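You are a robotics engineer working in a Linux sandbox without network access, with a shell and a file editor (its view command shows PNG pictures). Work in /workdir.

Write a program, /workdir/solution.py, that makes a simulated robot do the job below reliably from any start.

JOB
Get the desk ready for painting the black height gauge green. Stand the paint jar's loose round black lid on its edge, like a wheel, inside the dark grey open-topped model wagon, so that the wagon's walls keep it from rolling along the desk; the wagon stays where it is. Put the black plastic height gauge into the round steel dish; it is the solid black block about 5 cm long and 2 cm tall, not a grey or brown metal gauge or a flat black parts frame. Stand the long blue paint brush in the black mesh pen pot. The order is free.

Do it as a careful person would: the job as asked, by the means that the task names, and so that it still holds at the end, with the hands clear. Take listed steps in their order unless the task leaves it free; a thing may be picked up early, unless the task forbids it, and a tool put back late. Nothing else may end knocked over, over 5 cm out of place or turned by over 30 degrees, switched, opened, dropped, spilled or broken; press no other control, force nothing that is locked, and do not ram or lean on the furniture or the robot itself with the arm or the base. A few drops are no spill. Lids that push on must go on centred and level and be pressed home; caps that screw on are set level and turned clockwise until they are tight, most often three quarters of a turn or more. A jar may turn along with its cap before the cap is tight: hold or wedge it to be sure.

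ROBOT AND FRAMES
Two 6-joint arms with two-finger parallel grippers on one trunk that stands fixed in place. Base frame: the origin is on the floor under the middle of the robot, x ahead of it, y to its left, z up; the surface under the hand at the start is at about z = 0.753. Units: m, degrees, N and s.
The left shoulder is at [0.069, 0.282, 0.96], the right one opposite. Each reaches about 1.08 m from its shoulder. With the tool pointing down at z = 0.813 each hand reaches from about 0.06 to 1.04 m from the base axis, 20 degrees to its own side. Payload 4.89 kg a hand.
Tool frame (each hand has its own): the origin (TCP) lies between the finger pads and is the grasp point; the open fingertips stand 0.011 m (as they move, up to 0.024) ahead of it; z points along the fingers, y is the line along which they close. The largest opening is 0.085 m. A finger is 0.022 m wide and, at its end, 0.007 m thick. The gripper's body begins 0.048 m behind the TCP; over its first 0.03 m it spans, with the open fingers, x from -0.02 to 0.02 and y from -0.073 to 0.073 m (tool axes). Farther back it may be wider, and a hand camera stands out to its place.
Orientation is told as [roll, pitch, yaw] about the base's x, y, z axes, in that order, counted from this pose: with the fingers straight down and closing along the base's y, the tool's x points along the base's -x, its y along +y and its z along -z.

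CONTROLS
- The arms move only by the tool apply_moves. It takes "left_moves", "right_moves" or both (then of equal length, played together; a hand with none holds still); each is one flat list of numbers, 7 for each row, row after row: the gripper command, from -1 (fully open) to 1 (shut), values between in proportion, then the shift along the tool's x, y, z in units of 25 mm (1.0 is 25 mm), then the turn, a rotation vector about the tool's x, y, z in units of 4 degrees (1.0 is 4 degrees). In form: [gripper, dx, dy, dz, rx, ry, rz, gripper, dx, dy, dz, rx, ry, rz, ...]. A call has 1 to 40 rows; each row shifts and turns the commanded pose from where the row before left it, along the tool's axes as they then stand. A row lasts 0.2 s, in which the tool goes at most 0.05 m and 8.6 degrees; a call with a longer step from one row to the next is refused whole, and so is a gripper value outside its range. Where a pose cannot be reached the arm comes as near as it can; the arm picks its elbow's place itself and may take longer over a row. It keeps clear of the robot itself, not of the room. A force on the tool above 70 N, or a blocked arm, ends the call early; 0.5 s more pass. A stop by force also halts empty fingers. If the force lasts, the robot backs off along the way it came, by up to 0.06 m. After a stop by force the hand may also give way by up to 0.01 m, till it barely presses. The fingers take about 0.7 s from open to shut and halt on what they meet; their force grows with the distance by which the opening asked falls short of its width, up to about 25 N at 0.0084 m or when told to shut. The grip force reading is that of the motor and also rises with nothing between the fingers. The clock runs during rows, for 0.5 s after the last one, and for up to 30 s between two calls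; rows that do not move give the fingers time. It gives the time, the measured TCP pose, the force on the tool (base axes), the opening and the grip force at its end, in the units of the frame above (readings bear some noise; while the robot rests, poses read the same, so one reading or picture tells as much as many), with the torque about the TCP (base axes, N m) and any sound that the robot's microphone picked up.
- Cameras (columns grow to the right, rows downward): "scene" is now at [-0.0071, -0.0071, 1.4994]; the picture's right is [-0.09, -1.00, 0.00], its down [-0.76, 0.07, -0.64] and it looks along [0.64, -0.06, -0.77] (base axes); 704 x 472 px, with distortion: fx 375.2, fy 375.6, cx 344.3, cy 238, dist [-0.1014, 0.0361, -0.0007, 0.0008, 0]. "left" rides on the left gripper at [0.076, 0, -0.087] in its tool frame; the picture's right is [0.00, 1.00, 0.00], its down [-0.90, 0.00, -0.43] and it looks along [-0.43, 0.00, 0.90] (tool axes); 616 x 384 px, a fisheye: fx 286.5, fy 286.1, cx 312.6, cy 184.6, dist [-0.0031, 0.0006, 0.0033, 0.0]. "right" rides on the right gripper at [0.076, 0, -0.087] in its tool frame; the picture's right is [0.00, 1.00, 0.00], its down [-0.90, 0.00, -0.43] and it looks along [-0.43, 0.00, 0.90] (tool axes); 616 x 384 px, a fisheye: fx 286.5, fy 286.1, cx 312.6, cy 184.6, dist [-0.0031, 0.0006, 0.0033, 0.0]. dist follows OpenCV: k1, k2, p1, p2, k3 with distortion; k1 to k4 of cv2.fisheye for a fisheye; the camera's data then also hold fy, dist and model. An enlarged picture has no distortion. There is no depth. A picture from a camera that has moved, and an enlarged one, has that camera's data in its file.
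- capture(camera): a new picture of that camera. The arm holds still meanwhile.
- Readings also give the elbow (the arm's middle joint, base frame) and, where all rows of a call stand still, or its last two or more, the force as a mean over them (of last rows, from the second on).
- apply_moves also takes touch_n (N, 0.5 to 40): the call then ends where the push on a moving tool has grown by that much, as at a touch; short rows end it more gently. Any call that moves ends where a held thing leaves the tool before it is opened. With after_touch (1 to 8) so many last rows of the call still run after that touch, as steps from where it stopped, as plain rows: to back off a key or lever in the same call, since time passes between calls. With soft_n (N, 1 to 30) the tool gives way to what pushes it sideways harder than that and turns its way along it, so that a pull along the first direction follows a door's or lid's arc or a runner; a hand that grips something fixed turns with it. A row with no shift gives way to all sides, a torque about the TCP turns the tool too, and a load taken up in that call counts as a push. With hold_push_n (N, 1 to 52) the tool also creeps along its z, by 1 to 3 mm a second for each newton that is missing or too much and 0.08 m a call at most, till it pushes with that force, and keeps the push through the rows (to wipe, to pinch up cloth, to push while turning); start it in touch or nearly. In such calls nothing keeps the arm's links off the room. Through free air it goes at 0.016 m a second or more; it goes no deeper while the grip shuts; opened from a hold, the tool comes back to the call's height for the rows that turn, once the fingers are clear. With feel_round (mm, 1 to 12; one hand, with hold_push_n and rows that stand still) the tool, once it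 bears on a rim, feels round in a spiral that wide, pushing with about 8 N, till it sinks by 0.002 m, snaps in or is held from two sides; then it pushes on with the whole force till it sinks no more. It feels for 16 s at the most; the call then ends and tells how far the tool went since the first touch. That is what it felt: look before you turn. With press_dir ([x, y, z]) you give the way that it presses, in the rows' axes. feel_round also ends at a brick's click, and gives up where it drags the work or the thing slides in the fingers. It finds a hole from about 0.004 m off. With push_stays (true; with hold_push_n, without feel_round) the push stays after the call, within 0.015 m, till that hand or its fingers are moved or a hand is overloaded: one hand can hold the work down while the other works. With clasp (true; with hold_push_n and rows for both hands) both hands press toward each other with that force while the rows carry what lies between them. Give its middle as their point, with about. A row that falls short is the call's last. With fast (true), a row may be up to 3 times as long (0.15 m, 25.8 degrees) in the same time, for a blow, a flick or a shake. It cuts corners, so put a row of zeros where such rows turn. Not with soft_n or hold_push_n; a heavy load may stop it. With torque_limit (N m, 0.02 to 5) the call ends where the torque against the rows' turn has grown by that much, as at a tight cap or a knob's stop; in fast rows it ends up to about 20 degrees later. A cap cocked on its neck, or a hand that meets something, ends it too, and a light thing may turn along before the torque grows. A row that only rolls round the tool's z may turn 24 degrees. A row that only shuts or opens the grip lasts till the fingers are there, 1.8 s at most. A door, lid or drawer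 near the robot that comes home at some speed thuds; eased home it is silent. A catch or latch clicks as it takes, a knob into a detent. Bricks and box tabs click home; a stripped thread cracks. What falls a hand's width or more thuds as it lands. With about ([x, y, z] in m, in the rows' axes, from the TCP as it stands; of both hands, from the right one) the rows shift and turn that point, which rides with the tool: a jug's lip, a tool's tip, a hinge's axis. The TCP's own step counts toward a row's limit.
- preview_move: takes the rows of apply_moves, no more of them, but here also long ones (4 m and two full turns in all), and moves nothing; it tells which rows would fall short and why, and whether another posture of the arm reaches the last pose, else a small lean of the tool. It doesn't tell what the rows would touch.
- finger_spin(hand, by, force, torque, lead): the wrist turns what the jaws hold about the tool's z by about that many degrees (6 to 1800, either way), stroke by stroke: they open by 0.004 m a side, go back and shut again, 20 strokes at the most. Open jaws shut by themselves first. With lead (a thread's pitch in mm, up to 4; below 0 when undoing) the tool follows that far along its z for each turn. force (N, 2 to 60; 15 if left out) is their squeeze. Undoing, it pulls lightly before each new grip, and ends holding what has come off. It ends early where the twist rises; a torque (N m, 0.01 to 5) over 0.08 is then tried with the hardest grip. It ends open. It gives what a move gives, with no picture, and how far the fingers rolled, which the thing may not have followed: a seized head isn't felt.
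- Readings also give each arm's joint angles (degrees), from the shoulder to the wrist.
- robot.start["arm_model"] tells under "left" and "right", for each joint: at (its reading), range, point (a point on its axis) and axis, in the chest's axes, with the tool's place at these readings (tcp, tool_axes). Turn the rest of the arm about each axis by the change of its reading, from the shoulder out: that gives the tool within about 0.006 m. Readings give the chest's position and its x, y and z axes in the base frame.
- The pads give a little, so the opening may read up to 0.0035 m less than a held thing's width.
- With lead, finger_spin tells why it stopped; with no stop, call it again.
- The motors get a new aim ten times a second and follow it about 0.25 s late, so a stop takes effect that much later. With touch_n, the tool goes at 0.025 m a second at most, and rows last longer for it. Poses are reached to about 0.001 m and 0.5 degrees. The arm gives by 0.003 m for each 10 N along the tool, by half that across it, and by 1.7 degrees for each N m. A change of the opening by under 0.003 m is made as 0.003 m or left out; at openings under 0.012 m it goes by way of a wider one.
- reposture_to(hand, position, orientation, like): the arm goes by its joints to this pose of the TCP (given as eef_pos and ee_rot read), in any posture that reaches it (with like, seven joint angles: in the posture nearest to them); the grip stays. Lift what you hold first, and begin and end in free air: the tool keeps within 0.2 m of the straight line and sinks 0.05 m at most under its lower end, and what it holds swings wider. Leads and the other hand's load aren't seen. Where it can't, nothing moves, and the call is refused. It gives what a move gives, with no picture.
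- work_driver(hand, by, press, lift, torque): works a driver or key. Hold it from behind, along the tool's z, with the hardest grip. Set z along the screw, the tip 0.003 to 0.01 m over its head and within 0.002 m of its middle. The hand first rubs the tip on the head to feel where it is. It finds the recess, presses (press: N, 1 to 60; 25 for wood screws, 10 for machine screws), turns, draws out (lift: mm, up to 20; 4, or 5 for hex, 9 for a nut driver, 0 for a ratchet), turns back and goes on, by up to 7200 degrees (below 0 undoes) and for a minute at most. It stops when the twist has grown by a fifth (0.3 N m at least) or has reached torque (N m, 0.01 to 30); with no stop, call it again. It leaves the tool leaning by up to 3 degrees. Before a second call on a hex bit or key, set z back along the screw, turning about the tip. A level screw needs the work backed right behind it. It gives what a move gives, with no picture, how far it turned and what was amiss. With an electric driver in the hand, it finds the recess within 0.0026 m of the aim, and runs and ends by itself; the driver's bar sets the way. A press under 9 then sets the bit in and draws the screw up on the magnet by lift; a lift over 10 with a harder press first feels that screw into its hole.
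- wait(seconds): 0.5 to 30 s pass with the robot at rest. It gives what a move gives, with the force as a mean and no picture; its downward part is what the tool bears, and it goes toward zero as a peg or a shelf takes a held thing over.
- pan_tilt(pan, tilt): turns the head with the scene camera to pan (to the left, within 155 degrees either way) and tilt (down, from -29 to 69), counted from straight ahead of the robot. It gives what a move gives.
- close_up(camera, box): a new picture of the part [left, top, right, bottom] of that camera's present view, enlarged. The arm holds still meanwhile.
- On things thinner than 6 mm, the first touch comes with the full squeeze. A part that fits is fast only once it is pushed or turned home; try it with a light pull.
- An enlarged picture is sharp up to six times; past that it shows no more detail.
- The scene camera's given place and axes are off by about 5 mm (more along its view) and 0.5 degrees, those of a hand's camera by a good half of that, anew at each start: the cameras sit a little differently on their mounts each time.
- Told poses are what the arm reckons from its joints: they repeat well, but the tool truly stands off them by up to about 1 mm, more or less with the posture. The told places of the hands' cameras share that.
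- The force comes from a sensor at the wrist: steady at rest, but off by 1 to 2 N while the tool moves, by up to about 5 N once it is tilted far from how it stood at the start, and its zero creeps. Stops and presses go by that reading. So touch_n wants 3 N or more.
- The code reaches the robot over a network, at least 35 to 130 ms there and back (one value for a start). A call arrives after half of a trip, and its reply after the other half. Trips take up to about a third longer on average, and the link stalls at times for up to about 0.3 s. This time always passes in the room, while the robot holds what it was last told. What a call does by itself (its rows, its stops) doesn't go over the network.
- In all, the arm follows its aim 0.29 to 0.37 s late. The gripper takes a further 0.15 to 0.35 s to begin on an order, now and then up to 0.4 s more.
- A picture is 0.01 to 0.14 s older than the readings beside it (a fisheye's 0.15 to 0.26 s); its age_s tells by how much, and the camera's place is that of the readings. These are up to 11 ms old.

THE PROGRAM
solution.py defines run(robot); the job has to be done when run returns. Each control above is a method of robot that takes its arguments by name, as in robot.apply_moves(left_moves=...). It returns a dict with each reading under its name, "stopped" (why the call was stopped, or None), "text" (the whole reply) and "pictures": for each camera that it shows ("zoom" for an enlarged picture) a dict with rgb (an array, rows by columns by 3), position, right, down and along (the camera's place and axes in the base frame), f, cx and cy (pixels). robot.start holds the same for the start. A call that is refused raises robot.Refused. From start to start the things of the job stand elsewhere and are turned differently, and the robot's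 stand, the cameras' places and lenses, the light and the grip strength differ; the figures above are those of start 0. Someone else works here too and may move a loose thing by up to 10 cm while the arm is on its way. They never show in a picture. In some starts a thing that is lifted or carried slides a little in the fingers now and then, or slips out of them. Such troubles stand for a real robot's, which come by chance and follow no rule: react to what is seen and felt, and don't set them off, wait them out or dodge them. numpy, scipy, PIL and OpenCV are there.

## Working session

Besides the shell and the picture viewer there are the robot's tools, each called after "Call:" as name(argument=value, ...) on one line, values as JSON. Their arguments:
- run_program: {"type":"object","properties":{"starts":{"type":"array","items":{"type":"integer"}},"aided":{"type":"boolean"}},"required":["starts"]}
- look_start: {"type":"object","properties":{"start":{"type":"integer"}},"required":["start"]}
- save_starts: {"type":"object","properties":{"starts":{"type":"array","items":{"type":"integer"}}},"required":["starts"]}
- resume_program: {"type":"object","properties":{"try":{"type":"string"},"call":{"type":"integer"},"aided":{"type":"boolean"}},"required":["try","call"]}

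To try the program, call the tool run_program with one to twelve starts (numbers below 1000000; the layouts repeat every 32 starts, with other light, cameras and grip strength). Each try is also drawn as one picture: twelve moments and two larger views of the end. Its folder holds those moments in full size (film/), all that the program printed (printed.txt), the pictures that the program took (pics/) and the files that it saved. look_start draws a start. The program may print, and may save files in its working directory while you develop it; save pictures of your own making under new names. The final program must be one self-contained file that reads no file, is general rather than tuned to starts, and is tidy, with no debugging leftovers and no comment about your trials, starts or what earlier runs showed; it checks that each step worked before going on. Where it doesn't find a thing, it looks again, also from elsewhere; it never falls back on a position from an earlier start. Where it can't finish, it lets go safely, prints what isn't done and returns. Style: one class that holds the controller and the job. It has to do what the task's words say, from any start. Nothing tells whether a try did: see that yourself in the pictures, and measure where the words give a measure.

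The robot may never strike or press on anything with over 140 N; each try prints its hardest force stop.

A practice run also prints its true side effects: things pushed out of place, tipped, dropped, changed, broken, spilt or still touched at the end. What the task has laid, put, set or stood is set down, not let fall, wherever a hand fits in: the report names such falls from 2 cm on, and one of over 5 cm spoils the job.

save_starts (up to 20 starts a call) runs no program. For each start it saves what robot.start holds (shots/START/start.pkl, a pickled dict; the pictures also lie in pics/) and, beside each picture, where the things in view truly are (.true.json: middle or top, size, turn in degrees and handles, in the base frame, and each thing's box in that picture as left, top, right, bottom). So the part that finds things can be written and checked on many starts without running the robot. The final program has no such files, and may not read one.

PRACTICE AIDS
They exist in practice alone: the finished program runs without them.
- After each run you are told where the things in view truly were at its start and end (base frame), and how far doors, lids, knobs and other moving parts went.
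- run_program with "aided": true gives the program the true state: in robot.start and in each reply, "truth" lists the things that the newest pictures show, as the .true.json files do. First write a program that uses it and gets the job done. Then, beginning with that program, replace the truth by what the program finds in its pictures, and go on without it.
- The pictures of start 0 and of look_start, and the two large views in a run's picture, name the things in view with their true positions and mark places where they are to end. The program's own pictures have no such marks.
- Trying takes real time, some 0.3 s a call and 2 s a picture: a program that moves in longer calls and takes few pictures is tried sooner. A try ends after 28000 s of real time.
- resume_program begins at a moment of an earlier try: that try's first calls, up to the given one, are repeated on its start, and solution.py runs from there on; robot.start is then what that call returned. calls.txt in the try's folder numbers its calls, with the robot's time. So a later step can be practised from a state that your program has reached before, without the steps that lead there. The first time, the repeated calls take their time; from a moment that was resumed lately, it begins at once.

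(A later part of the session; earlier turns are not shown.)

```bash
cd /workdir; sed -n 520,1080p solution.py
```

```text
        picture = cv2.warpPerspective(rgb, mapping, tuple(size), flags=flags, borderMode=cv2.BORDER_REPLICATE)
        valid = cv2.warpPerspective(np.ones(rgb.shape[:2], np.float32), mapping, tuple(size), flags=flags) > 0.99
        return picture, valid, origin

    def matches(self, first, second, spot):
        """Pixels at which two views show the same bits of the mat round a spot."""
        scale, half, search = 0.0005, 20, 84
        grains = []
        for view in (first, second):
            picture, valid, origin = self.overhead(view, spot, 0.13, MAT, scale)
            grey = np.log(picture.mean(2) + 10)
            grain = cv2.GaussianBlur(grey, (0, 0), 1.2) - cv2.GaussianBlur(grey, (0, 0), 5)
            grains.append((np.clip(grain, -0.06, 0.06), valid))
        (grain, valid), (other, other_valid) = grains
        pairs, wide = [], half + search
        for row, column in itertools.product(range(wide, len(grain) - wide, 26), repeat=2):
            patch = np.s_[row - half:row + half + 1, column - half:column + half + 1]
            if not (valid[patch].all() and other_valid[patch].all()):
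                continue
            around = other[row - wide:row + wide + 1, column - wide:column + wide + 1]
            score = cv2.matchTemplate(around, grain[patch], cv2.TM_CCOEFF_NORMED)
            _, best, _, (x, y) = cv2.minMaxLoc(score)
            if best > 0.6 and 0 < x < 2 * search and 0 < y < 2 * search:
                peaks = score[y, x - 1:x + 2], score[y - 1:y + 2, x]
                fine = [(c - a) / (2 * (2 * b - a - c) + 1e-9) for a, b, c in peaks]
                pairs.append([[column, row, 0], [column + x - search + fine[0], row + y - search + fine[1], 0]])
        points = origin + scale * np.array(pairs).reshape(-1, 2, 3)
        return project(first, points[:, 0]), project(second, points[:, 1])

    def solve_mounts(self, shots, spot):
        """Sets the errors of the cameras' mounts so that all their pictures of the mat agree."""
        cameras = list(self.mount_error)
        spread = np.array([[0.003] * 3 + [0.005] * 3] * 2 + [[0.005] * 3 + [0.009] * 3])
        told = [self.placed(picture, np.zeros(6)) for _, picture in shots]
        pairs = [(a, b, *self.matches(told[a], told[b], spot)) for a, b in itertools.combinations(range(len(told)), 2)]
        pairs = [pair for pair in pairs if len(pair[2]) >= 8]
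        if not pairs:
            raise RuntimeError("the cameras' pictures of the mat do not match")

        def gaps(errors):
            errors = errors.reshape(3, 6) * spread
            views = [self.placed(picture, errors[cameras.index(camera)]) for camera, picture in shots]
            return np.vstack([cast(views[a], here, MAT) - cast(views[b], there, MAT) for a, b, here, there in pairs])

        errors = np.zeros(18)
        for tolerance in (0.008, 0.003, 0.001):
            weights = 60 / np.hypot(1, np.linalg.norm(gaps(errors), axis=1, keepdims=True) / tolerance)
            errors = optimize.least_squares(lambda trial: np.append(gaps(trial)[:, :2] * weights, trial / 3), errors).x
        self.mount_error = dict(zip(cameras, errors.reshape(3, 6) * spread))

    def calibrate(self):
        """Shows the barest part of the mat to all three cameras, to learn how they sit on their mounts."""
        view, step = self.tile(WORK_MIDDLE, 0.28), 0.005
        grid = lattice(WORK_MIDDLE, 0.3, step, MAT)
        bare = (self.sample(view, "warm", grid) < 0.12) & (self.sample(view, "solid", grid) < 0.5)
        bare = np.pad(bare.reshape(int(np.sqrt(len(grid))), -1), 1)
        room = step * ndimage.distance_transform_edt(bare)[1:-1, 1:-1].ravel()
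        spot = grid[np.argmax(np.minimum(room, 0.07) - 0.1 * np.abs(grid - WORK_MIDDLE).sum(1))]
        shots = [("scene", self.picture("scene", circle(spot, 0.12)))]
        for hand in HANDS:
            for yaw, height in ((-1.2, 0.12), (0.0, 0.2), (1.2, 0.12)):
                self.travel(hand, *[(spot + (height + more) * UP, tool_axes(yaw)) for more in (0, 0.05)])
                shots.append((hand, self.picture(hand, circle(spot, 0.09))))
            self.park(hand)
        self.solve_mounts(shots, spot)

    # ---------------------------------------------------------------- finding things

    @staticmethod
    def masked(view, balls):
        """A view whose maps are blank where these balls are in the way."""
        offsets, radii = balls[:, :3] - view["position"], balls[:, 3] + 0.002
        height, width = view["rgb"].shape[:2]
        pixels = np.stack(np.meshgrid(np.arange(2, width, 4), np.arange(2, height, 4)), -1)
        rays = np.dstack([(pixels - view["centre"]) / view["f"], np.ones(pixels.shape[:2])]) @ view["axes"].T
        rays /= np.linalg.norm(rays, axis=2, keepdims=True)
        tangent = (offsets ** 2).sum(1) - radii ** 2
        outside = tangent > 0.02 ** 2
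        covered = (rays @ offsets[outside].T > np.sqrt(tangent[outside])).any(2).astype(np.uint8)
        covered = cv2.resize(cv2.dilate(covered, np.ones((3, 3))), (width, height), interpolation=cv2.INTER_NEAREST)
        covered[[0, -1]] = covered[:, [0, -1]] = 1
        return {**view, "maps": {name: np.where(covered, np.nan, values) for name, values in view["maps"].items()}}

    @staticmethod
    def features(view, spot):
        """Maps, for things near a spot, of how black, grey, dark, solid, blue, green, warm and light each pixel is,
        of whether it is part of a small dark blot and of whether it is close to a gaudy patch."""
        pixel = (spot - view["position"]) @ view["axes"][:, 2] / view["f"]

        def disc(diameter):
            return cv2.getStructuringElement(cv2.MORPH_ELLIPSE, (2 * int(diameter / pixel / 2) + 1,) * 2)

        rgb = cv2.GaussianBlur(view["rgb"].astype(np.float32), (0, 0), max(0.0003 / pixel, 0.6))
        red, green, blue = rgb.transpose(2, 0, 1)
        light = np.log(rgb.mean(2) + 15)
        coarse = cv2.resize(red, None, fx=pixel / 0.004, fy=pixel / 0.004, interpolation=cv2.INTER_AREA)
        coarse = ndimage.median_filter(coarse, 5)
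        ground = np.minimum(ndimage.grey_closing(coarse, 27), ndimage.percentile_filter(coarse, 75, 35, mode="mirror"))
        shade = red / (cv2.resize(ground, red.shape[::-1]) + 1)
        warm = (red - blue) / (red + blue + 10)
        greenness = ramp((green - np.maximum(red, blue)) / (green + 15), 0.12, 0.27)
        neutral = ramp(warm, 0.3, 0.18) * (1 - greenness)
        black = ramp(shade, 0.75, 0.48) * neutral
        sharp = ramp(cv2.morphologyEx(light, cv2.MORPH_BLACKHAT, disc(0.005)), 0.2, 0.45)
        solid = cv2.morphologyEx(np.maximum(ramp(shade, 0.6, 0.38), sharp) * neutral, cv2.MORPH_CLOSE, disc(0.009))
        slim = ramp(cv2.morphologyEx(-warm, cv2.MORPH_TOPHAT, disc(0.016)), 0.08, 0.25) * ramp(warm, 0.03, -0.12)
        patch = ndimage.grey_closing(cv2.medianBlur(warm, 5), int(0.045 / pixel)) - warm
        grey = np.maximum(black, ramp(patch, 0.08, 0.17) * neutral * ramp(shade, 1.25, 1.0))
        blot = ramp(ndimage.grey_closing(light, int(0.03 / pixel)) - light, 0.15, 0.4)
        blot = ndimage.grey_opening(ndimage.grey_closing(blot, max(int(0.003 / pixel), 1)), int(0.006 / pixel))
        orange = ramp((red - green) / (red + green + 10), 0.22, 0.27) * ramp(shade, 0.65, 0.85)
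        gaudy = ndimage.minimum_filter(orange, int(0.007 / pixel))
        return {"black": black, "grey": grey, "dark": np.maximum(grey, ramp(shade, 0.55, 0.4)), "solid": solid,
                "blue": slim * (1 - greenness), "green": greenness, "warm": warm, "light": light,
                "blot": np.minimum(blot, solid), "gaudy": ndimage.maximum_filter(gaudy, int(0.05 / pixel))}

    @staticmethod
    def sample(view, feature, points):
        """A feature at points in space; not a number where they are out of sight."""
        values = view["maps"][feature]
        pixels = (project(view, points) + 0.5).astype(np.int32)
        return values[np.clip(pixels[..., 1], 0, len(values) - 1), np.clip(pixels[..., 0], 0, values.shape[1] - 1)]

    @staticmethod
    def average(values):
        """The mean over the last axis, marked down where less than two thirds are in sight."""
        return np.nansum(values, -1) / np.maximum(np.isfinite(values).sum(-1), values.shape[-1] * 2 / 3)

    @staticmethod
    def spread(places, points, shifted=True):
        """Points given in a thing's own axes, for each of its places (x, y, yaw)."""
        x, y, yaw = places.T[:, :, None].astype(np.float32) * np.array([shifted, shifted, 1])[:, None, None]
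        along, across, up = np.asarray(points, np.float32).T
        return np.stack([x + np.cos(yaw) * along - np.sin(yaw) * across,
                         y + np.sin(yaw) * along + np.cos(yaw) * across, up + 0 * x], -1)

    @staticmethod
    def outline(length, width=None):
        """Points round a rectangle, or round a circle of that diameter, and their outward normals."""
        if width is None:
            normals = circle(np.zeros(3), 1.0, 32)
            return normals * length / 2, normals
        sides = [[(t * length, s * width / 2, 0), (0, s, 0)] for s in (-1, 1) for t in np.linspace(-0.43, 0.43, 10)]
        ends = [[(s * length / 2, t * width, 0), (s, 0, 0)] for s in (-1, 1) for t in np.linspace(-0.33, 0.33, 5)]
        return np.array(sides + ends).transpose(1, 0, 2)

    def block_score(self, view, feature, places, outline, foot, top, blur):
        """How well an upright block with that outline is filled with a feature and stands free of it."""
        edge, normals = self.spread(places, outline[0]), self.spread(places, outline[1], False)
        edge[..., 2] = np.where(((view["position"] - edge) * normals).sum(-1) > 0, foot, top)
        core = self.sample(view, feature, self.spread(places, outline[0][::2] * 0.45 + (foot + top) / 2 * UP))
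        inside, outside, farther = (self.sample(view, feature, edge + normals * d) for d in (-blur, blur, 0.008))
        return self.average(0.6 * (inside - outside) - 0.8 * farther) + 0.4 * self.average(core)

    def contrast(self, view, points, others):
        """How much these points differ from the others in light and colour."""
        light, warm = (np.abs(self.sample(view, feature, points) - self.sample(view, feature, others))
                       for feature in ("light", "warm"))
        return np.minimum(light / 0.4 + warm / 0.2, 1)

    def lid_score(self, view, places, blur):
        top = DESK + LID_THICKNESS
        return self.block_score(view, "grey", places, self.outline(2 * LID_RADIUS), top, top, blur)

    def rims(self, view, middles, axles, blur):
        """How well the upper part of a lid that does not lie flat shows two rims with a smooth band between them."""
        level = np.cross(axles, UP)
        level /= np.linalg.norm(level, axis=1, keepdims=True)
        spokes = circle(np.zeros(3), 1.0, 28)[:, :2] @ np.stack([level, np.cross(axles, level)], 1)
        middles, axles = middles[:, None], axles[:, None]
        sight = view["position"] - middles
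        across = np.cross(np.cross(spokes, axles), sight)
        across /= np.linalg.norm(across, axis=-1, keepdims=True)
        step, facing = min(blur, 0.0025) * across, (spokes * sight).sum(-1) > 0
        weights = {side: facing | (side * (axles * sight).sum(-1) > 0) for side in (-1, 1)}
        weights[0] = -1.6 * facing * (abs((across * axles).sum(-1)) > 0.5)
        edges = count = 0
        for side, weight in weights.items():
            arc = LID_RADIUS * spokes + side * LID_THICKNESS / 2 * axles
            weight = weight * (arc[..., 2] > -0.003)
            edges += np.nansum(weight * self.contrast(view, middles + arc + step, middles + arc - step), -1)
            count += (weight > 0).sum(-1)
        return edges / np.maximum(count, 1)

    def wall_gaps(self, view, middles, axles):
        """How well a lid accounts for the gaps in the bright tops of the wagon's sides, all in the wagon's frame."""
        tops = lattice((0, 0), (WAGON_LENGTH / 2 - 0.002, 0), 0.002, WAGON_TOP)
        tops = np.vstack([tops + [0, side * (WAGON_WIDTH - 0.001) / 2, 0] for side in (-1, 1)])
        lights = [self.sample(view, "light", tops - np.sign(tops) * [0, 0.001 * inward, 0]) for inward in range(-1, 4)]
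        gaps = np.nan_to_num(1 - 2 * ramp(np.subtract(lights[:3], lights[2:]).max(0), 0.15, 0.55))
        rays = view["position"] - tops
        rays /= np.linalg.norm(rays, axis=1, keepdims=True)
        hidden = False
        for length in np.arange(0.002, 0.035, 0.003):
            offsets = tops + length * rays - middles[:, None]
            depth = (offsets * axles[:, None]).sum(-1)
            hidden |= (abs(depth) < LID_THICKNESS / 2) & ((offsets ** 2).sum(-1) - depth ** 2 < LID_RADIUS ** 2)
        return hidden @ gaps * 0.002 / (2 * LID_RADIUS)

    def wheel_score(self, view, places, blur):
        outline = self.outline(2 * LID_RADIUS - 0.004, LID_THICKNESS)
        block = self.block_score(view, "dark", places, outline, DESK + 0.006, DESK + 0.026, max(blur, 0.003))
        middles, axles = self.spread(places, [(DESK + LID_RADIUS) * UP]), self.spread(places, [[0, 1, 0]], False)
        return 0.5 * block + 0.6 * self.rims(view, middles[:, 0], axles[:, 0], blur)

    def gauge_score(self, view, places, blur):
        """The gauge is black, unlike the metal ones. It is a block by itself, unlike the heaps of parts
        and unlike the grip of a tool, which goes on in a gaudy colour."""
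        outline = self.outline(GAUGE_LENGTH, GAUGE_WIDTH)
        block = self.block_score(view, "solid", places, outline, MAT + 0.002, MAT + 0.017, max(blur, 0.003))
        black = self.sample(view, "black", self.spread(places, lattice((0, 0), (0.015, 0.006), 0.003, MAT + 0.01)))
        ring = self.spread(places, circle((MAT + 0.006) * UP, 0.042, 40) * [1, 0.8, 1])
        around = 0.8 * self.sample(view, "solid", ring) + 1.5 * self.sample(view, "gaudy", ring)
        return 0.7 * block + 0.3 * self.average(black) - self.average(around)

    def jar_score(self, view, places, blur):
        """The jar is green down to its label, or down to the desk where the label faces away."""
        return np.max([self.block_score(view, "green", places, self.outline(width), foot, JAR_TOP, max(blur, 0.003))
                       for width, foot in ((0.024, JAR_TOP - 0.015), (0.028, DESK + 0.004))], 0)

    def wagon_score(self, view, places, blur):
        body = self.outline(WAGON_LENGTH + 0.002, WAGON_WIDTH + 0.002)
        score = self.block_score(view, "solid", places, body, DESK + 0.008, WAGON_TOP, max(blur, 0.004))
        edge, normals = self.outline(WAGON_LENGTH - 0.002, WAGON_WIDTH - 0.002)
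        walls, inside = (self.sample(view, "light", self.spread(places, edge + normals * d + WAGON_TOP * UP))
                         for d in (0.0007, -max(blur, 0.0007)))
        return 0.6 * score + 0.4 * self.average(np.clip((walls - inside) / 0.6, -1, 1))

    def ring(self, view, feature, places, radius, z):
        return self.sample(view, feature, self.spread(places, circle(z * UP, radius, 40)))
< truncated lines 231-289 >
... found = []
        while len(found) < 6 and len(scores):
            place = places[scores.argmax()]
            rest = np.linalg.norm(places[:, :2] - place[:2], axis=1) > 0.015
            places, scores = places[rest], scores[rest]
            for fine in (0.002, 0.002, 0.001, 0.001, 0.0004):
                trials = place + offsets * fine * [1, 1, 1.5 / length]
                values = score(view, trials, 1.6 * fine)
                place = trials[values >= values.max() - 0.005].mean(0)
            found.append((float(score(view, place[None], 0.002)[0]), *place))
        return sorted(found, reverse=True)


    # ---------------------------------------------------------------- looking

    def inside(self, home, place):
        """Whether a place lies on the floor of the dish or of the wagon."""
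        if home not in self.places:
            return False
        if home == "dish":
            return apart(place, self.places["dish"]) < DISH_FLOOR_RADIUS
        local = turn(-self.places["wagon"][2] * UP) @ (at(place, 0) - at(self.places["wagon"], 0))
        return abs(local[0]) < WAGON_LENGTH / 2 and abs(local[1]) < WAGON_WIDTH / 2

    def floor(self, name, place):
        """The height on which a thing stands at a place; for one that leans, the height under its middle."""
        if name in SMALL and self.inside("dish", place):
            return DISH_FLOOR
        if name in SMALL and self.inside("wagon", place):
            return WAGON_FLOOR
        return KINDS[name].floor + abs(np.sin(self.slopes[name])) * KINDS[name].length / 2

    def note(self, name, place):
        """Remembers a thing's place, and upright cylinders that cover it."""
        kind = KINDS[name]
        middle = at(place, self.floor(name, place) + kind.height)
        half = heading(place[2], self.slopes[name]) * (kind.length - kind.width) / 2
        self.places[name], self.covers[name] = np.array(place), beads(middle - half, middle + half, kind.width / 2)
        if name == "dish":
            self.covers[name] = hoop(middle, DISH_RADIUS - 0.004, 0.007)

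    def missed(self, name, place):
        """How often a hand has failed to see or to grip a thing at a place."""
        return sum(apart(place, miss) < 0.02 for miss in self.misses[name])

    def walls(self):
        """Balls that cover the walls of the dish and the wagon, so that they are not taken for a part of a thing."""
        balls = [np.zeros((0, 4))]
        if "dish" in self.covers:
            foot, top = (DESK + 0.007, DISH_FLOOR_RADIUS + 0.003), (DISH_TOP - 0.005, DISH_RADIUS - 0.003)
            balls += [hoop(at(self.places["dish"], z), radius, 0.005) for z, radius in np.linspace(foot, top, 4)]
        if "wagon" in self.covers:
            layers = [lattice((0, 0), (WAGON_LENGTH / 2, WAGON_WIDTH / 2), 0.0055, z)
                      for z in np.linspace(DESK + 0.005, WAGON_TOP - 0.003, 4)]
            body = self.spread(self.places["wagon"][None], np.vstack(layers))[0]
            balls.append(np.column_stack([body, np.full(len(body), 0.003)]))
        return np.vstack(balls)

    def spot(self, view, name, centre, reach, lenience=0.0):
        """The best match (score, x, y, yaw) of a thing that is on the desk and no part of another, or None.
        A match loses some of its score for each time that a hand has missed the thing there."""
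        if name in SMALL:
            view = self.masked(view, self.walls())
        view = reframed(view, (self.floor(name, centre) - KINDS[name].floor) * UP)
        others = self.posts(ignore=(name, "brush", *SMALL) if name in LARGE else (name,) if name in SMALL else KINDS)
        matches = [(score - 0.06 * self.missed(name, place), *place)
                   for score, *place in self.search(view, name, centre, reach) if place[0] > self.front - 0.005
                   and (np.linalg.norm(others[:, :2] - place[:2], axis=1) > others[:, 3]).all()]
        return max((match for match in matches if match[0] >= KINDS[name].least - lenience), default=None)

    def measure(self, camera, name, reach=0.025, lenience=0.0):
        """Looks for a thing round its last place and notes where it is; returns its score, or 0 if it is unseen."""
        kind, place = KINDS[name], self.places[name]
        centre = at(place, kind.z + self.floor(name, place) - kind.floor)
        view = self.view(camera, circle(centre, kind.length / 2 + reach + 0.015))
        match = self.spot(view, name, centre, reach, lenience)
        if match:
            self.note(name, match[1:])
        return match[0] if match else 0.0

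    def look_round(self, place):
        """Sees with the head whether someone has moved one of the larger things near a place."""
        for name in LARGE:
            if name in self.covers and apart(place, self.places[name]) < 0.3:
                self.measure("scene", name, 0.12)

    def tile(self, centre, reach):
        """The head's view of a part of the desk, taken anew once an arm has moved."""
        key = (*centre, reach)
        if key not in self.tiles:
            self.tiles[key] = self.view("scene", lattice(centre, reach, reach, DESK))
        return self.tiles[key]

    def find_front(self):
        """Finds the desk's front edge, where the dark floor gives way to the lit wood."""
        view = self.tile(WORK_MIDDLE, 0.36)
        xs = np.arange(WORK_MIDDLE[0] - 0.36, WORK_MIDDLE[0] - 0.12, 0.002)
        grid = np.dstack(np.broadcast_arrays(xs, np.linspace(-0.2, 0.2, 40)[:, None], DESK))
        behind, before = (self.sample(view, "light", grid + [shift, 0, 0]) for shift in (0.006, -0.006))
        self.front = xs[np.median(np.nan_to_num(behind - before), axis=0).argmax()]

    def hunt(self, name, centres, look, confirm):
        """Looks round one centre after another, from where a thing was last outward, and takes a closer look
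        at each match, until one is sure. Notes the best of them and tells whether there was any."""
        matches, last = [], self.places.get(name, WORK_MIDDLE + [0.1, -0.1, 0])
        for match in filter(None, map(look, sorted(centres, key=lambda centre: apart(centre, last)))):
            self.note(name, match[1:])
            matches.append((confirm(), *self.places[name]))
            del self.covers[name]
            if matches[-1][0] > 0.85:
                break
        score, *place = max(matches, default=[0.0])
        if score:
            self.note(name, place)
        return score > 0

    def scan(self, name):
        """Searches the desk with the head, part by part; tells whether the thing was seen."""
        def look(centre):
            low = np.maximum(centre[:2] - reach, WORK_MIDDLE[:2] - WORK_REACH)
            high = np.minimum(centre[:2] + reach, WORK_MIDDLE[:2] + WORK_REACH)
            return self.spot(self.tile(centre, reach), name, (low + high) / 2, (high - low) / 2)

        reach, step, ahead = (0.17, 0.25, 0.125) if name in ("gauge", "wheel") else (0.3, 0.36, 0.0)
        centres = lattice(WORK_MIDDLE + [ahead, 0, 0], WORK_REACH - 0.05, step, DESK)
        return self.hunt(name, centres, look, lambda: self.measure("scene", name))

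    def look_down(self, place, height, yaw=0.0):
        """Brings the nearer hand, wide open, over a place, with the other one out of its way, and returns it."""
        hand = side_of(place)
        self.park(OTHER[hand])
        self.grip(hand, WIDEST)
        yaw = self.yaws(hand, yaw)[0]
        self.travel(hand, *[(at(place, DESK + height + more) - 0.02 * heading(yaw + twist), tool_axes(yaw + twist))
                            for more in (0, 0.06, 0.12, 0.18) for twist in (0, -1.2, 1.2)])
        return hand

    def sweep(self, name):
        """Searches the desk with the hand cameras; tells whether the thing was seen."""
        def look(centre):
            view = self.view(self.look_down(centre, 0.22), circle(at(centre, DESK), 0.24))
            return self.spot(view, name, centre, 0.16)

        def confirm():
            return self.measure(self.look_down(self.places[name], 0.1 if name in SMALL else 0.22), name, lenience=0.1)

        centres = [(self.front + x, y) for x in (0.11, 0.34) for y in np.linspace(-0.46, 0.46, 5)]
        seen = self.hunt(name, centres, look, confirm)
        self.stand_back()
        return seen

    def survey(self):
        """Finds anew, with the head, all things that have a part in what is left to do or may be in the way.
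        A container that has not moved is known again even if something lies across it."""
        settled = self.stowed | {HOMES[name] for name in self.stowed}
        names = [name for name in KINDS if name not in settled and name != "wheel"]
        for name in names + ["wheel"] * ("lid" in names):
            self.covers.pop(name, None)
            self.slopes[name] = 0.0
        for name in names:
            known = name in HOMES.values() and name in self.places
            if not (known and self.measure("scene", name, 0.005, lenience=0.15)):
                self.scan(name)

    def need(self, *names):
        """The first of these that has been found or can be found from elsewhere."""
        for look in (self.covers.__contains__, self.scan, self.sweep):
            for name in names:
                if look(name):
                    return name
        raise LookupError(f"the {names[0]} is not to be seen")

    def find_lid_form(self):
        """Tells whether the lid lies flat or stands as a wheel. After a miss, a hand looks for the other form."""
        form = self.need("lid", "wheel")
        other, place = "wheel" if form == "lid" else "lid", self.places[form]
        if self.missed(form, place) > self.missed(other, place):
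            hand = self.look_down(place, 0.1)
            del self.covers[form]
            self.places[other] = place
            if self.measure(hand, other):
                return other
            self.note(form, place)
        return form

    def find_brush_slope(self):
        """A brush that has fallen may lean on something. Finds the slope on which the head and a hand agree."""
        centre = self.places["brush"]
        area = np.vstack([circle(at(centre, z), 0.18) for z in (DESK, POT_TOP)])
        self.stand_back()
        head, hand = self.view("scene", area), self.view(self.look_down(centre, 0.28), area)
        fits = []
        for slope in sorted(np.radians(np.arange(-56, 57, 4)), key=abs):
            self.slopes["brush"] = slope
            above = self.spot(hand, "brush", centre, 0.1)
            if above:
                beside = self.spot(head, "brush", above[1:], 0.012)
                agreement = 0
                if beside:
                    agreement = beside[0] - abs(wrap(above[3] - beside[3])) - 10 * apart(above[1:], beside[1:])
                fits.append((above[0] + max(agreement, 0) - 0.1 * abs(slope), slope, above[1:]))
                if fits[-1][0] > 1.75 and slope == 0:
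                    break
        if not fits:
            raise RuntimeError("the brush is not where the head saw it")
        _, self.slopes["brush"], place = max(fits)
        self.note("brush", place)

    def sees_lid_stowed(self, views):
        """Whether the lid stands on its edge in the wagon. Also notes one that has fallen over in it."""
        alongs = np.linspace(-1, 1, 35) * (WAGON_LENGTH / 2 - LID_RADIUS)
        scores, seen = np.zeros((2, len(alongs))), False
        for view in views:
            match = self.spot(view, "wagon", self.places["wagon"], 0.01, lenience=0.15)
            self.note("wagon", match[1:] if match else self.places["wagon"])
            wagon, seen = self.places["wagon"], seen or bool(match)
            view = reframed(view, at(wagon, 0), turn(wagon[2] * UP))
            for row, rests in zip(scores, lid_rests()):
                middles = (rests[:, :3] + alongs[:, None, None] * heading(0.0)).reshape(-1, 3)
                axles = np.tile(rests[:, 3:], (len(alongs), 1))
                fits = self.rims(view, middles, axles, 0.0012) + 0.45 * self.wall_gaps(view, middles, axles)
                row += fits.reshape(len(alongs), -1).max(1) / len(views)
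        if not seen or scores.max() < 0.66:
            return False
        fallen, along = np.unravel_index(scores.argmax(), scores.shape)
        self.note("lid" if fallen else "wheel", wagon + alongs[along] * heading(wagon[2]))
        return not fallen

    def sees_gauge_stowed(self, views):
        """The steel may look black itself, so only what is darker than the steel round it counts here."""
        for view, lenience in zip(views, (0.2, 0.07)):
            maps = {**view["maps"], "solid": view["maps"]["blot"], "black": view["maps"]["blot"]}
            match = self.spot({**view, "maps": maps}, "gauge", self.places["dish"], DISH_FLOOR_RADIUS, lenience)
            if match and self.inside("dish", match[1:]):
                self.note("gauge", match[1:])
                return True
        return False

    def sees_brush_stowed(self, views):
        """The handle shows as a blue line from the pot's floor to its rim and beyond."""
        pot = self.places["pot"]
        ends = lattice(pot, POT_RADIUS, 0.003, POT_FLOOR - 0.003)
        ends = ends[np.linalg.norm(ends[:, :2] - pot[:2], axis=1) < POT_RADIUS, None]
        ways = circle(at(pot, POT_TOP), POT_RADIUS - 0.007, 120) - ends
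        ways /= np.linalg.norm(ways, axis=2, keepdims=True)
        scores = np.min([self.handle_score(view, ends, ways) for view in views], 0)
        if scores.max() < 0.4:
            return False
        end, bearing = np.unravel_index(scores.argmax(), scores.shape)
        foot = ends[end, 0] + 0.015 * UP
        self.covers["brush"] = beads(foot, foot + BRUSH_LENGTH * ways[end, bearing], 0.015)
        return True

    def is_stowed(self, name, expected):
        """Whether a thing is seen where it belongs. The head alone may confirm what is expected;
        for anything else a hand looks too, across the head's line of sight."""
        if HOMES[name] not in self.places:
            return False
        sees = getattr(self, f"sees_{name}_stowed")
        home, size, length = self.places[HOMES[name]], KINDS[HOMES[name]], KINDS[name].length
        area = np.vstack([circle(at(home, DESK + z), size.length / 2 + length / 3) for z in (0, 1.6 * size.height)])
        views = [self.view("scene", area)]
        if expected and sees(views):
            return True
        views.append(self.view(self.look_down(home, length + 0.065, np.arctan2(home[1], home[0]) + np.pi / 2), area))
        self.stand_back()
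        return sees(views)

    # ---------------------------------------------------------------- picking up and setting down

    def choose(self, hand, poses, ignore=(), margin=0.01):
        """The first of these poses that the arm reaches with a margin to spare, or else the roomiest, or None."""
        posts, opening, load = self.posts(ignore), self.opening[hand], self.load[hand]
```

```bash
cd /workdir; sed -n 1080,1520p solution.py
```

```text
        posts, opening, load = self.posts(ignore), self.opening[hand], self.load[hand]
        gaps = np.array([self.gap(*self.hand_balls(pose, opening, load), posts) for pose in poses])
        for index in np.argsort(-np.minimum(gaps, margin), kind="stable"):
            if gaps[index] > 0.003 and self.route(hand, [shifted(poses[index], 0.08 * UP), poses[index]], 0.045):
                return poses[index]
        return None

    def yaws(self, hand, yaw):
        """A yaw and its opposite, the handier one first."""
        own = yaw_and_lean(self.pose(hand)[1])[0]
        return sorted((yaw, yaw + np.pi), key=lambda yaw: abs(wrap(yaw - own)) + abs(wrap(yaw)) / 2)

    def line_up(self, hand, name, poses, height):
        """Brings a hand that high over the best of a thing's poses and returns it, or None if none has room.
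        The hand first stands a little to one side, where its camera sees the whole thing."""
        goal = self.choose(hand, poses(), (name,))
        for _ in range(5):
            if not goal:
                return None
            self.travel(hand, *[shifted(goal, (height + more) * UP - back * goal[1][:, 0])
                                for more in (0, 0.03, 0.07) for back in (0.035, 0.0)])
            if not (self.measure(hand, name, lenience=0.1) or self.load[hand] and self.measure(hand, name, 0.12)):
                self.misses[name].append(self.places[name])
                raise RuntimeError(f"the {name} is not where the head saw it")
            if not self.load[hand]:
                self.look_round(goal[0])
            last, goal = goal, self.choose(hand, poses(), (name,))
            if goal and alike(last, goal, 0.015, 0.3):
                self.travel(hand, shifted(goal, height * UP))
                return goal
        raise RuntimeError(f"the {name} does not stay in one place")

    def check_grip(self, hand, name):
        if not GRIPS[name].least < self.state[hand + "_opening"] < GRIPS[name].most:
            raise RuntimeError(f"the {name} is not properly in the {hand} hand")

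    def drag(self, hand, name):
        """Draws a thing out of a tight place, with the tips of the shut fingers on its top."""
        def tops():
            top = at(self.places[name], self.floor(name, self.places[name]) + KINDS[name].height)
            return [touching(top, tool_axes(yaw), 0.0) for yaw in sorted(np.arange(-6, 6) * np.pi / 6, key=abs)]

        def room(shift):
            poses = [shifted(top, share * shift - KINDS[name].height * UP) for share in (0.25, 0.5, 0.75, 1.0)]
            gaps = [self.gap(*self.hand_balls(pose, 0.0), self.posts((name,))) for pose in poses]
            end = top[0] + shift
            return min(sum(gaps), 2 * (end[0] - self.front)) - 0.05 * apart(end, (self.front + 0.2, 0.0))

        self.grip(hand, 0.0)
        top = self.line_up(hand, name, tops, 0.03)
        if not top:
            self.misses[name].append(self.places[name])
            raise RuntimeError(f"the {hand} hand cannot get at the {name}")
        self.feel(hand, shifted(top, -0.7 * KINDS[name].height * UP), 0.02, step=0.002)
        shift = max(circle(np.zeros(3), 0.05, 16), key=room)
        self.play(hand, self.path(self.pose(hand), shifted(self.pose(hand), shift), 0.003), hold_push_n=4.0)
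        self.move(hand, shifted(self.pose(hand), 0.02 * UP), step=0.005)

    def pick(self, hand, name, grasps, opening):
        """Takes a thing by the best of its grasps, each a point under it and the tool's axes.
        After a miss, another grasp comes first."""
        def poses():
            poses = [touching(*grasp, opening) for grasp in grasps()]
            return poses[self.missed(name, self.places[name]) % 4:] + poses

        self.park(OTHER[hand])
        self.grip(hand, opening)
        grasp = self.line_up(hand, name, poses, KINDS[name].height + 0.022)
        if not grasp:
            self.drag(hand, name)
            raise RuntimeError(f"there was no room for the fingers beside the {name}")
        self.take(hand, name, grasp)

    def take(self, hand, name, grasp):
        """Feels for the surface on both sides of a thing, grips the thing and lifts it a little."""
        self.misses[name].append(self.places[name])
        if self.feel(hand, shifted(grasp, -0.005 * UP), 0.009, step=0.002) > 0.03:
            raise RuntimeError(f"the fingers met something on the way down to the {name}")
        felt = self.pose(hand)[0][2] - grasp[0][2]
        swing = fingertip((GRIPS[name].least + GRIPS[name].most) / 2) - fingertip(self.opening[hand])
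        self.move(hand, shifted(grasp, (felt + swing + GRIPS[name].height) * UP))
        self.grip(hand, 0.0)
        self.check_grip(hand, name)
        place, axes = self.pose(hand)
        balls = self.covers.pop(name)
        balls[:, :3] = (balls[:, :3] + (felt - KINDS[name].height / 2) * UP - place) @ axes
        self.load[hand] = Load(name, balls)
        if name == "brush":
            self.draw_clear(hand)
        self.move(hand, shifted(self.pose(hand), 0.015 * UP), step=0.005)
        self.check_grip(hand, name)
        self.misses[name].pop()

    def draw_clear(self, hand):
        """Slides the load away from anything that it almost touches, as a thin end could catch under it."""
        def room(pose):
            return min(self.gap(*self.hand_balls(pose, 0.01, self.load[hand]), self.posts()), 0.005)

        if room(self.pose(hand)) < 0.002:
            poses = [shifted(self.pose(hand), shift) for shift in circle(0.002 * UP, 0.014, 12)]
            self.move(hand, max(poses, key=room), step=0.004)

    def resting(self, hand, point, yaw):
        """The pose, at that yaw, in which the load rests level on a surface at a point."""
        name, balls = self.load[hand]
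        way = balls[-1] - balls[0]
        pitch = turn([0, np.arctan(way[2] / way[0]) if name == "brush" else 0.0, 0])
        return point + ((pitch @ balls[0, :3])[2] + KINDS[name].height / 2) * UP, tool_axes(yaw) @ pitch

    def set_down(self, hand, goal, early):
        """Lowers the load until it stands, which may be up to early above the pose."""
        self.move(hand, shifted(goal, (early + 0.003) * UP), step=0.005, touch_n=6.0)
        if self.feel(hand, shifted(goal, -0.008 * UP), 0.011) > 0.008 + early:
            raise RuntimeError(f"the {self.load[hand].name} met something on the way down")

    def release(self, hand, spare):
        """Opens the fingers by that much and draws them straight back."""
        self.grip(hand, self.state[hand + "_opening"] + spare)
        self.load[hand] = None
        place, axes = self.pose(hand)
        self.move(hand, (place - 0.05 * axes[:, 2], axes), step=0.008)

    def put_in(self, hand, home, seats, depth, early):
        """Lines the load up over a container of that depth, sets it down in the best of its seats and lets go."""
        name = self.load[hand].name
        seat = self.line_up(hand, home, seats, depth + 0.017)
        if not seat:
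            raise RuntimeError(f"there is no room for the hand over the {home}")
        self.check_grip(hand, name)
        self.set_down(hand, seat, early)
        self.release(hand, 0.013)

    def put_aside(self, hand, near):
        """Sets what a hand holds down on a free part of the desk near a place, with room to grip it anew."""
        spots = lattice((self.front + 0.14, 0.15 * SIDE[hand]), (0.06, 0.3), 0.03, DESK)
        spots = sorted(spots, key=lambda spot: apart(spot, near))
        poses = [self.resting(hand, spot, yaw) for spot in spots if not self.inside("dish", spot)
                 for yaw in self.yaws(hand, np.pi / 2)]
        posts = self.posts()
        posts[:, 3] += np.where(posts[:, 2] >= POT_TOP, 0.07, 0.02)
        poses.sort(key=lambda pose: -min(self.gap(*self.hand_balls(pose, 0.03, self.load[hand]), posts), 0.003))
        goal = self.choose(hand, poses[:40]) or poses[0]
        self.travel(hand, shifted(goal, 0.03 * UP))
        self.set_down(hand, goal, 0.02)
        self.release(hand, 0.014)

    def stand_back(self):
        """Empties both hands, setting down what they still hold, parks them and looks at the desk."""
        for hand in sorted(HANDS, key=lambda hand: self.load[hand] is not None):
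            if self.load[hand] and self.state[hand + "_opening"] > 0.002:
                self.move(hand, shifted(self.pose(hand), 0.02 * UP))
                self.put_aside(hand, self.pose(hand)[0])
            elif self.opening[hand] == 0 or self.pose(hand)[0][2] < CLUTTER:
                self.release(hand, 0.012 if self.opening[hand] == 0 else 0.0)
            self.park(hand)
        self.aim_head(WORK_MIDDLE - [0.09, 0, 0])

    # ---------------------------------------------------------------- the lid

    def meeting(self, giver):
        """The poses, in a V, in which one hand holds the lid by its rim and the other by its faces."""
        taker, posts = OTHER[giver], self.posts()
        options = []
        for z, azimuth in itertools.product((0.075, 0.09, 0.12, 0.16), (0.0, -0.4, 0.4)):
            side = heading(azimuth + SIDE[giver] * np.pi / 2)
            giving, taking = -(side + UP) / np.sqrt(2), (side - UP) / np.sqrt(2)
            for spot in lattice((self.front + 0.16, 0.0), (0.04, 0.2), 0.04, DESK + z):
                give = (spot - giving * (fingertip(2 * LID_RADIUS) - 0.0048),
                        np.column_stack([taking, np.cross(giving, taking), giving]))
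                take = (spot - taking * (fingertip(LID_THICKNESS) + 0.002),
                        np.column_stack([-heading(azimuth), np.cross(taking, -heading(azimuth)), taking]))
                gap = min(self.gap(*self.hand_balls(pose, 0.05), posts) for pose in (give, take))
                below = (np.linalg.norm(posts[:, :2] - spot[:2], axis=1) - posts[:, 3]).min()
                cost = 4 * z + 0.1 * abs(azimuth) + 0.3 * apart(spot, self.places["wagon"]) - 2 * min(below, 0.05)
                if gap > 0.004:
                    options.append((cost - 10 * min(gap, 0.012), give, take))
        for _, give, take in sorted(options, key=lambda option: option[0]):
            approach = shifted(take, 0.12 * UP - 0.08 * take[1][:, 2])
            if self.clear_route(giver, give) and self.clear_route(taker, approach):
                return give, take
        raise RuntimeError("there is no room to pass the lid from hand to hand")

    def pass_lid(self, giver):
        """Passes the lid to the other hand, which then holds it on edge."""
        taker = OTHER[giver]
        give, take = self.meeting(giver)
        self.grip(taker, 0.03)
        self.travel(giver, give)
        self.travel(taker, shifted(take, -0.05 * take[1][:, 2]))
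        self.check_grip(giver, "lid")
        self.move(taker, shifted(take, -0.022 * take[1][:, 2]), step=0.008)
        if self.feel(taker, take, 0.002, step=0.002) > 0.003:
            raise RuntimeError("the fingers met the lid's rim")
        self.grip(taker, 0.0)
        self.check_grip(taker, "wheel")
        ahead = fingertip(LID_THICKNESS) + 0.002
        self.load[taker] = Load("wheel", np.array([[0, 0, ahead, LID_RADIUS]]))
        self.release(giver, 0.018)
        self.check_grip(taker, "wheel")
        self.park(giver)

    def free_lid(self):
        """Takes a lid that has fallen over out of the wagon and lays it on the desk.
        Where an end wall leaves no room for a finger, the lid is gripped above the walls."""
        lid = self.places["lid"]
        hand = side_of(lid)
        point = at(lid, WAGON_FLOOR if apart(lid, self.places["wagon"]) < 0.009 else WAGON_TOP + 0.005)
        self.grip(hand, 0.044)
        grasps = [touching(point, tool_axes(yaw), 0.044) for yaw in self.yaws(hand, lid[2] + np.pi / 2)]
        grasp = self.choose(hand, grasps, ("wagon", "lid"))
        if not grasp:
            raise RuntimeError("there is no room for the hand over the wagon")
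        self.travel(hand, shifted(grasp, 0.035 * UP))
        self.take(hand, "lid", grasp)
        self.stand_back()

    def stow_lid(self):
        """A lid that lies flat is gripped by its rim and passed on, to get it on edge."""
        self.need("wagon")
        if "lid" in self.covers and self.inside("wagon", self.places["lid"]):
            self.free_lid()
        form = self.find_lid_form()
        hand = self.hand_for(form, side_of(self.places[form] - self.places["wagon"]))

        def rim_grasps():
            point = at(self.places["lid"], self.floor("lid", self.places["lid"]))
            return [(point, tool_axes(-SIDE[hand] * yaw)) for yaw in np.radians([60, 90, 30, 0, 120, -30, -60])]

        def face_grasps():
            point = at(self.places["wheel"], self.floor("wheel", self.places["wheel"]))
            return [(point, tool_axes(yaw)) for yaw in self.yaws(hand, self.places["wheel"][2])]

        def seats():
            wagon = self.places["wagon"]
            return [self.resting(hand, at(wagon, WAGON_FLOOR), yaw) for yaw in self.yaws(hand, wagon[2])]

        if form == "lid":
            self.pick(hand, "lid", rim_grasps, 0.052)
            self.pass_lid(hand)
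            hand = OTHER[hand]
        else:
            self.pick(hand, "wheel", face_grasps, 0.032)
        self.put_in(hand, "wagon", seats, WAGON_TOP - WAGON_FLOOR, 0.009)

    # ---------------------------------------------------------------- the gauge

    def bare_bearings(self):
        """The bearings from the dish's middle in which no small parts lie on its floor."""
        middle = at(self.places["dish"], DISH_FLOOR)
        view = self.view("scene", circle(middle, DISH_RADIUS))
        bearings = np.arange(24) * np.pi / 12
        places = np.array([[*(middle + 0.03 * heading(bearing))[:2], bearing] for bearing in bearings])
        parts = self.sample(view, "solid", self.spread(places, lattice((-0.008, 0), (0.018, 0.022), 0.001, DISH_FLOOR)))
        return bearings[np.argsort(self.average(parts))][:4]

    def pick_gauge(self):
        """Takes the gauge, if possible with the hand on the dish's side, and returns the hand."""
        def grasps():
            place = self.places["gauge"]
            return [(at(place, self.floor("gauge", place)) + along * heading(place[2]), tool_axes(yaw))
                    for along in (0.0, 0.007, -0.007) for yaw in self.yaws(hand, place[2])]

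        hand = self.hand_for(self.need("gauge"), side_of(self.places["dish"]))
        self.pick(hand, "gauge", grasps, 0.038)
        return hand

    def stow_gauge(self):
        """Where no hand reaches both the gauge and the dish, the gauge is first brought to the desk's middle."""
        def seats():
            middle = at(self.places["dish"], DISH_FLOOR)
            return [self.resting(hand, middle + 0.03 * heading(bearing), yaw)
                    for bearing in bearings for yaw in self.yaws(hand, bearing + np.pi / 2)]

        self.need("dish")
        if self.inside("dish", self.places[self.need("gauge")]):
            return
        bearings = self.bare_bearings()
        hand = self.pick_gauge()
        if self.hand_for("dish", hand) != hand:
            self.put_aside(hand, WORK_MIDDLE)
            self.stand_back()
            hand = self.pick_gauge()
        self.put_in(hand, "dish", seats, DISH_TOP - DISH_FLOOR, 0.012)

    # ---------------------------------------------------------------- the brush

    def held_brush(self, hand):
        """The handle's end and the way to the bristles, in the tool's frame."""
        first, last = self.load[hand].balls[[0, -1], :3]
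        way = (last - first) / np.linalg.norm(last - first)
        return first - BRUSH_RADIUS * way, way

    def measure_held_brush(self, hand):
        """Sees with the head how the brush sits between the fingers, as it may have slid or swung."""
        place, axes = self.pose(hand)
        end, way = self.held_brush(hand)
        middle = place + axes @ (end + way * BRUSH_LENGTH / 2)
        view = self.view("scene", np.vstack([circle(middle + z * UP, 0.06) for z in (-0.14, 0.14)]))
        angles = np.arctan2(way[2], way[0]) + np.arange(-0.9, 0.9, 0.015)
        depths, angles, lengths = np.meshgrid(np.arange(0, 0.03, 0.003), angles, np.arange(0.04, 0.22, 0.002))
        ways = np.stack([np.cos(angles), 0 * angles, np.sin(angles)], -1).reshape(-1, 3)
        ends = depths.reshape(-1, 1) * UP - lengths.reshape(-1, 1) * ways
        scores = self.handle_score(reframed(view, place, axes), ends, ways)
        if scores.max() < 0.55:
            raise RuntimeError("the brush is not to be seen in the hand")
        end, way = (values[scores > scores.max() - 0.02].mean(0) for values in (ends, ways))
        balls = beads(end + BRUSH_RADIUS * way, end + (BRUSH_LENGTH - BRUSH_RADIUS) * way, BRUSH_RADIUS)
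        self.load[hand] = self.load[hand]._replace(balls=balls)

    def brush_grasps(self):
        """Grasps on the brush. The first ones, toward the bristles and with the camera on that side,
        serve to stand it in the pot. The others only serve to fetch it from a tight place."""
        place, slope = self.places["brush"], self.slopes["brush"]
        middle, way = at(place, self.floor("brush", place)), heading(place[2], slope)
        good = itertools.product([np.pi], (0.0, 0.25, 0.45), (0.135, 0.155, 0.125, 0.175, 0.145, 0.185))
        poor = itertools.product((0.0, np.pi), (0.0, 0.3, -0.3), (0.115, 0.135, 0.095, 0.155, 0.075, 0.18))
        last = itertools.product((0.0, np.pi), (0.0, -0.3, -0.5), (0.06, 0.045))
        grasps = []
        for flip, pitch, length in itertools.chain(good, poor, last):
            point = middle + (length - BRUSH_LENGTH / 2) * way
            lean = (pitch - slope) * heading(place[2] + np.pi / 2)
            grasps.append((at(point, max(point[2] - 0.012, DESK)), tool_axes(place[2] + flip, lean)))
        return grasps

    def brush_poses(self, hand, azimuth):
        """The poses that hold the brush at each stage of its way, with its bristles toward that azimuth."""
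        end, way = self.held_brush(hand)
        poses = []
        for slope, z, distance in BRUSH_STAGES:
            axes = tool_axes(azimuth + np.pi, (slope + np.arctan2(way[2], way[0])) * np.cross(heading(azimuth), UP))
            poses.append((at(self.places["pot"], z) + distance * heading(azimuth) - axes @ end, axes))
        return poses

    def brush_azimuth(self, hand):
        """The way in which the brush is to lean in the pot: across the head's line of sight, if the arm can."""
        sight = np.arctan2(self.places["pot"][1], self.places["pot"][0])
        for azimuth in sight - SIDE[hand] * np.radians([115, 130, 100, 75, 55, -75, -90]):
            level, *stages = self.brush_poses(hand, azimuth)
            stages.append(shifted(stages[-1], -0.05 * stages[-1][1][:, 2]))
            carry = self.clear_route(hand, level) or self.clear_route(hand, shifted(level, 0.05 * UP))
            rest = carry and self.route(hand, stages, 0.025, (carry[0][-1], carry[1][-1]), self.held_brush(hand)[0])
            clear = rest and self.route_gaps(hand, rest, 0.03, None).min() > 0.005
            if clear and self.reaches(hand, carry[0] + rest[0]):
                return azimuth
        raise RuntimeError("the arm cannot bring the brush over the pot")

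    def stow_brush(self):
        """The brush is carried low and level, turned bristles up beside the pot and lowered onto its floor."""
        self.need("pot")
        self.need("brush")
        if self.tries["brush"] > 1:
            self.find_brush_slope()
        hand = self.hand_for("brush", side_of(self.places["pot"]))
        self.pick(hand, "brush", self.brush_grasps, 0.03)
        end, way = self.held_brush(hand)
        if way[0] < 0 or end[0] * way[0] + (end[2] - fingertip(0.009)) * way[2] > -0.12:
            raise RuntimeError("the brush lies too tight to be gripped near its bristles")
        azimuth = self.brush_azimuth(hand)
        level, beside, over, seat = self.brush_poses(hand, azimuth)
        self.travel(hand, level, shifted(level, 0.05 * UP))
        self.travel(hand, beside, about=end)
        for _ in range(5):
            self.travel(hand, over, about=self.held_brush(hand)[0])
            self.check_grip(hand, "brush")
            self.measure_held_brush(hand)
            if not (self.measure("scene", "pot") or self.measure("scene", "pot", 0.12)):
                raise RuntimeError("the pot is no longer where it was")
            over, seat = self.brush_poses(hand, azimuth)[-2:]
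            if alike(self.pose(hand), over, 0.015, 0.1):
                break
        self.move(hand, over)
        self.set_down(hand, seat, 0.012)
        self.release(hand, 0.025)

    # ---------------------------------------------------------------- the whole job

    def persist(self, step, *arguments):
        """Tries a step, with both hands free at first, until it has worked or the attempts are spent."""
        for _ in range(ATTEMPTS):
            try:
                self.stand_back()
                step(*arguments)
                return True
            except (RuntimeError, LookupError, ValueError, self.robot.Refused) as trouble:
                print(f"Setback: {trouble}.")
                self.state = self.robot.wait(seconds=1.0)
                if isinstance(trouble, LookupError):
                    break
        return False

    def prepare(self):
        self.find_front()
        self.scan("pot")
        self.calibrate()

    def stow(self, name):
        """Puts a thing where it belongs, and sees that it is there."""
        self.survey()
        self.tries[name] += 1
        if self.tries[name] == 1 or not self.is_stowed(name, expected=False):
            getattr(self, "stow_" + name)()
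            self.stand_back()
            if not self.is_stowed(name, expected=True):
                raise RuntimeError(f"the {name} has not stayed in the {HOMES[name]}")
        self.stowed.add(name)

    def review(self):
        self.stowed = {name for name in HOMES if self.is_stowed(name, expected=name in self.stowed)}

    def run(self):
        self.persist(self.prepare)
        for _ in range(2):
            for name in HOMES:
                if name not in self.stowed:
                    self.persist(self.stow, name)
            self.persist(self.review)
            if len(self.stowed) == len(HOMES):
                print("The lid stands in the wagon, the gauge lies in the dish and the brush stands in the pot.")
                return
        for name in HOMES.keys() - self.stowed:
            print(f"Not done: the {name} is not in the {HOMES[name]}.")


def run(robot):
    DeskJob(robot).run()
```

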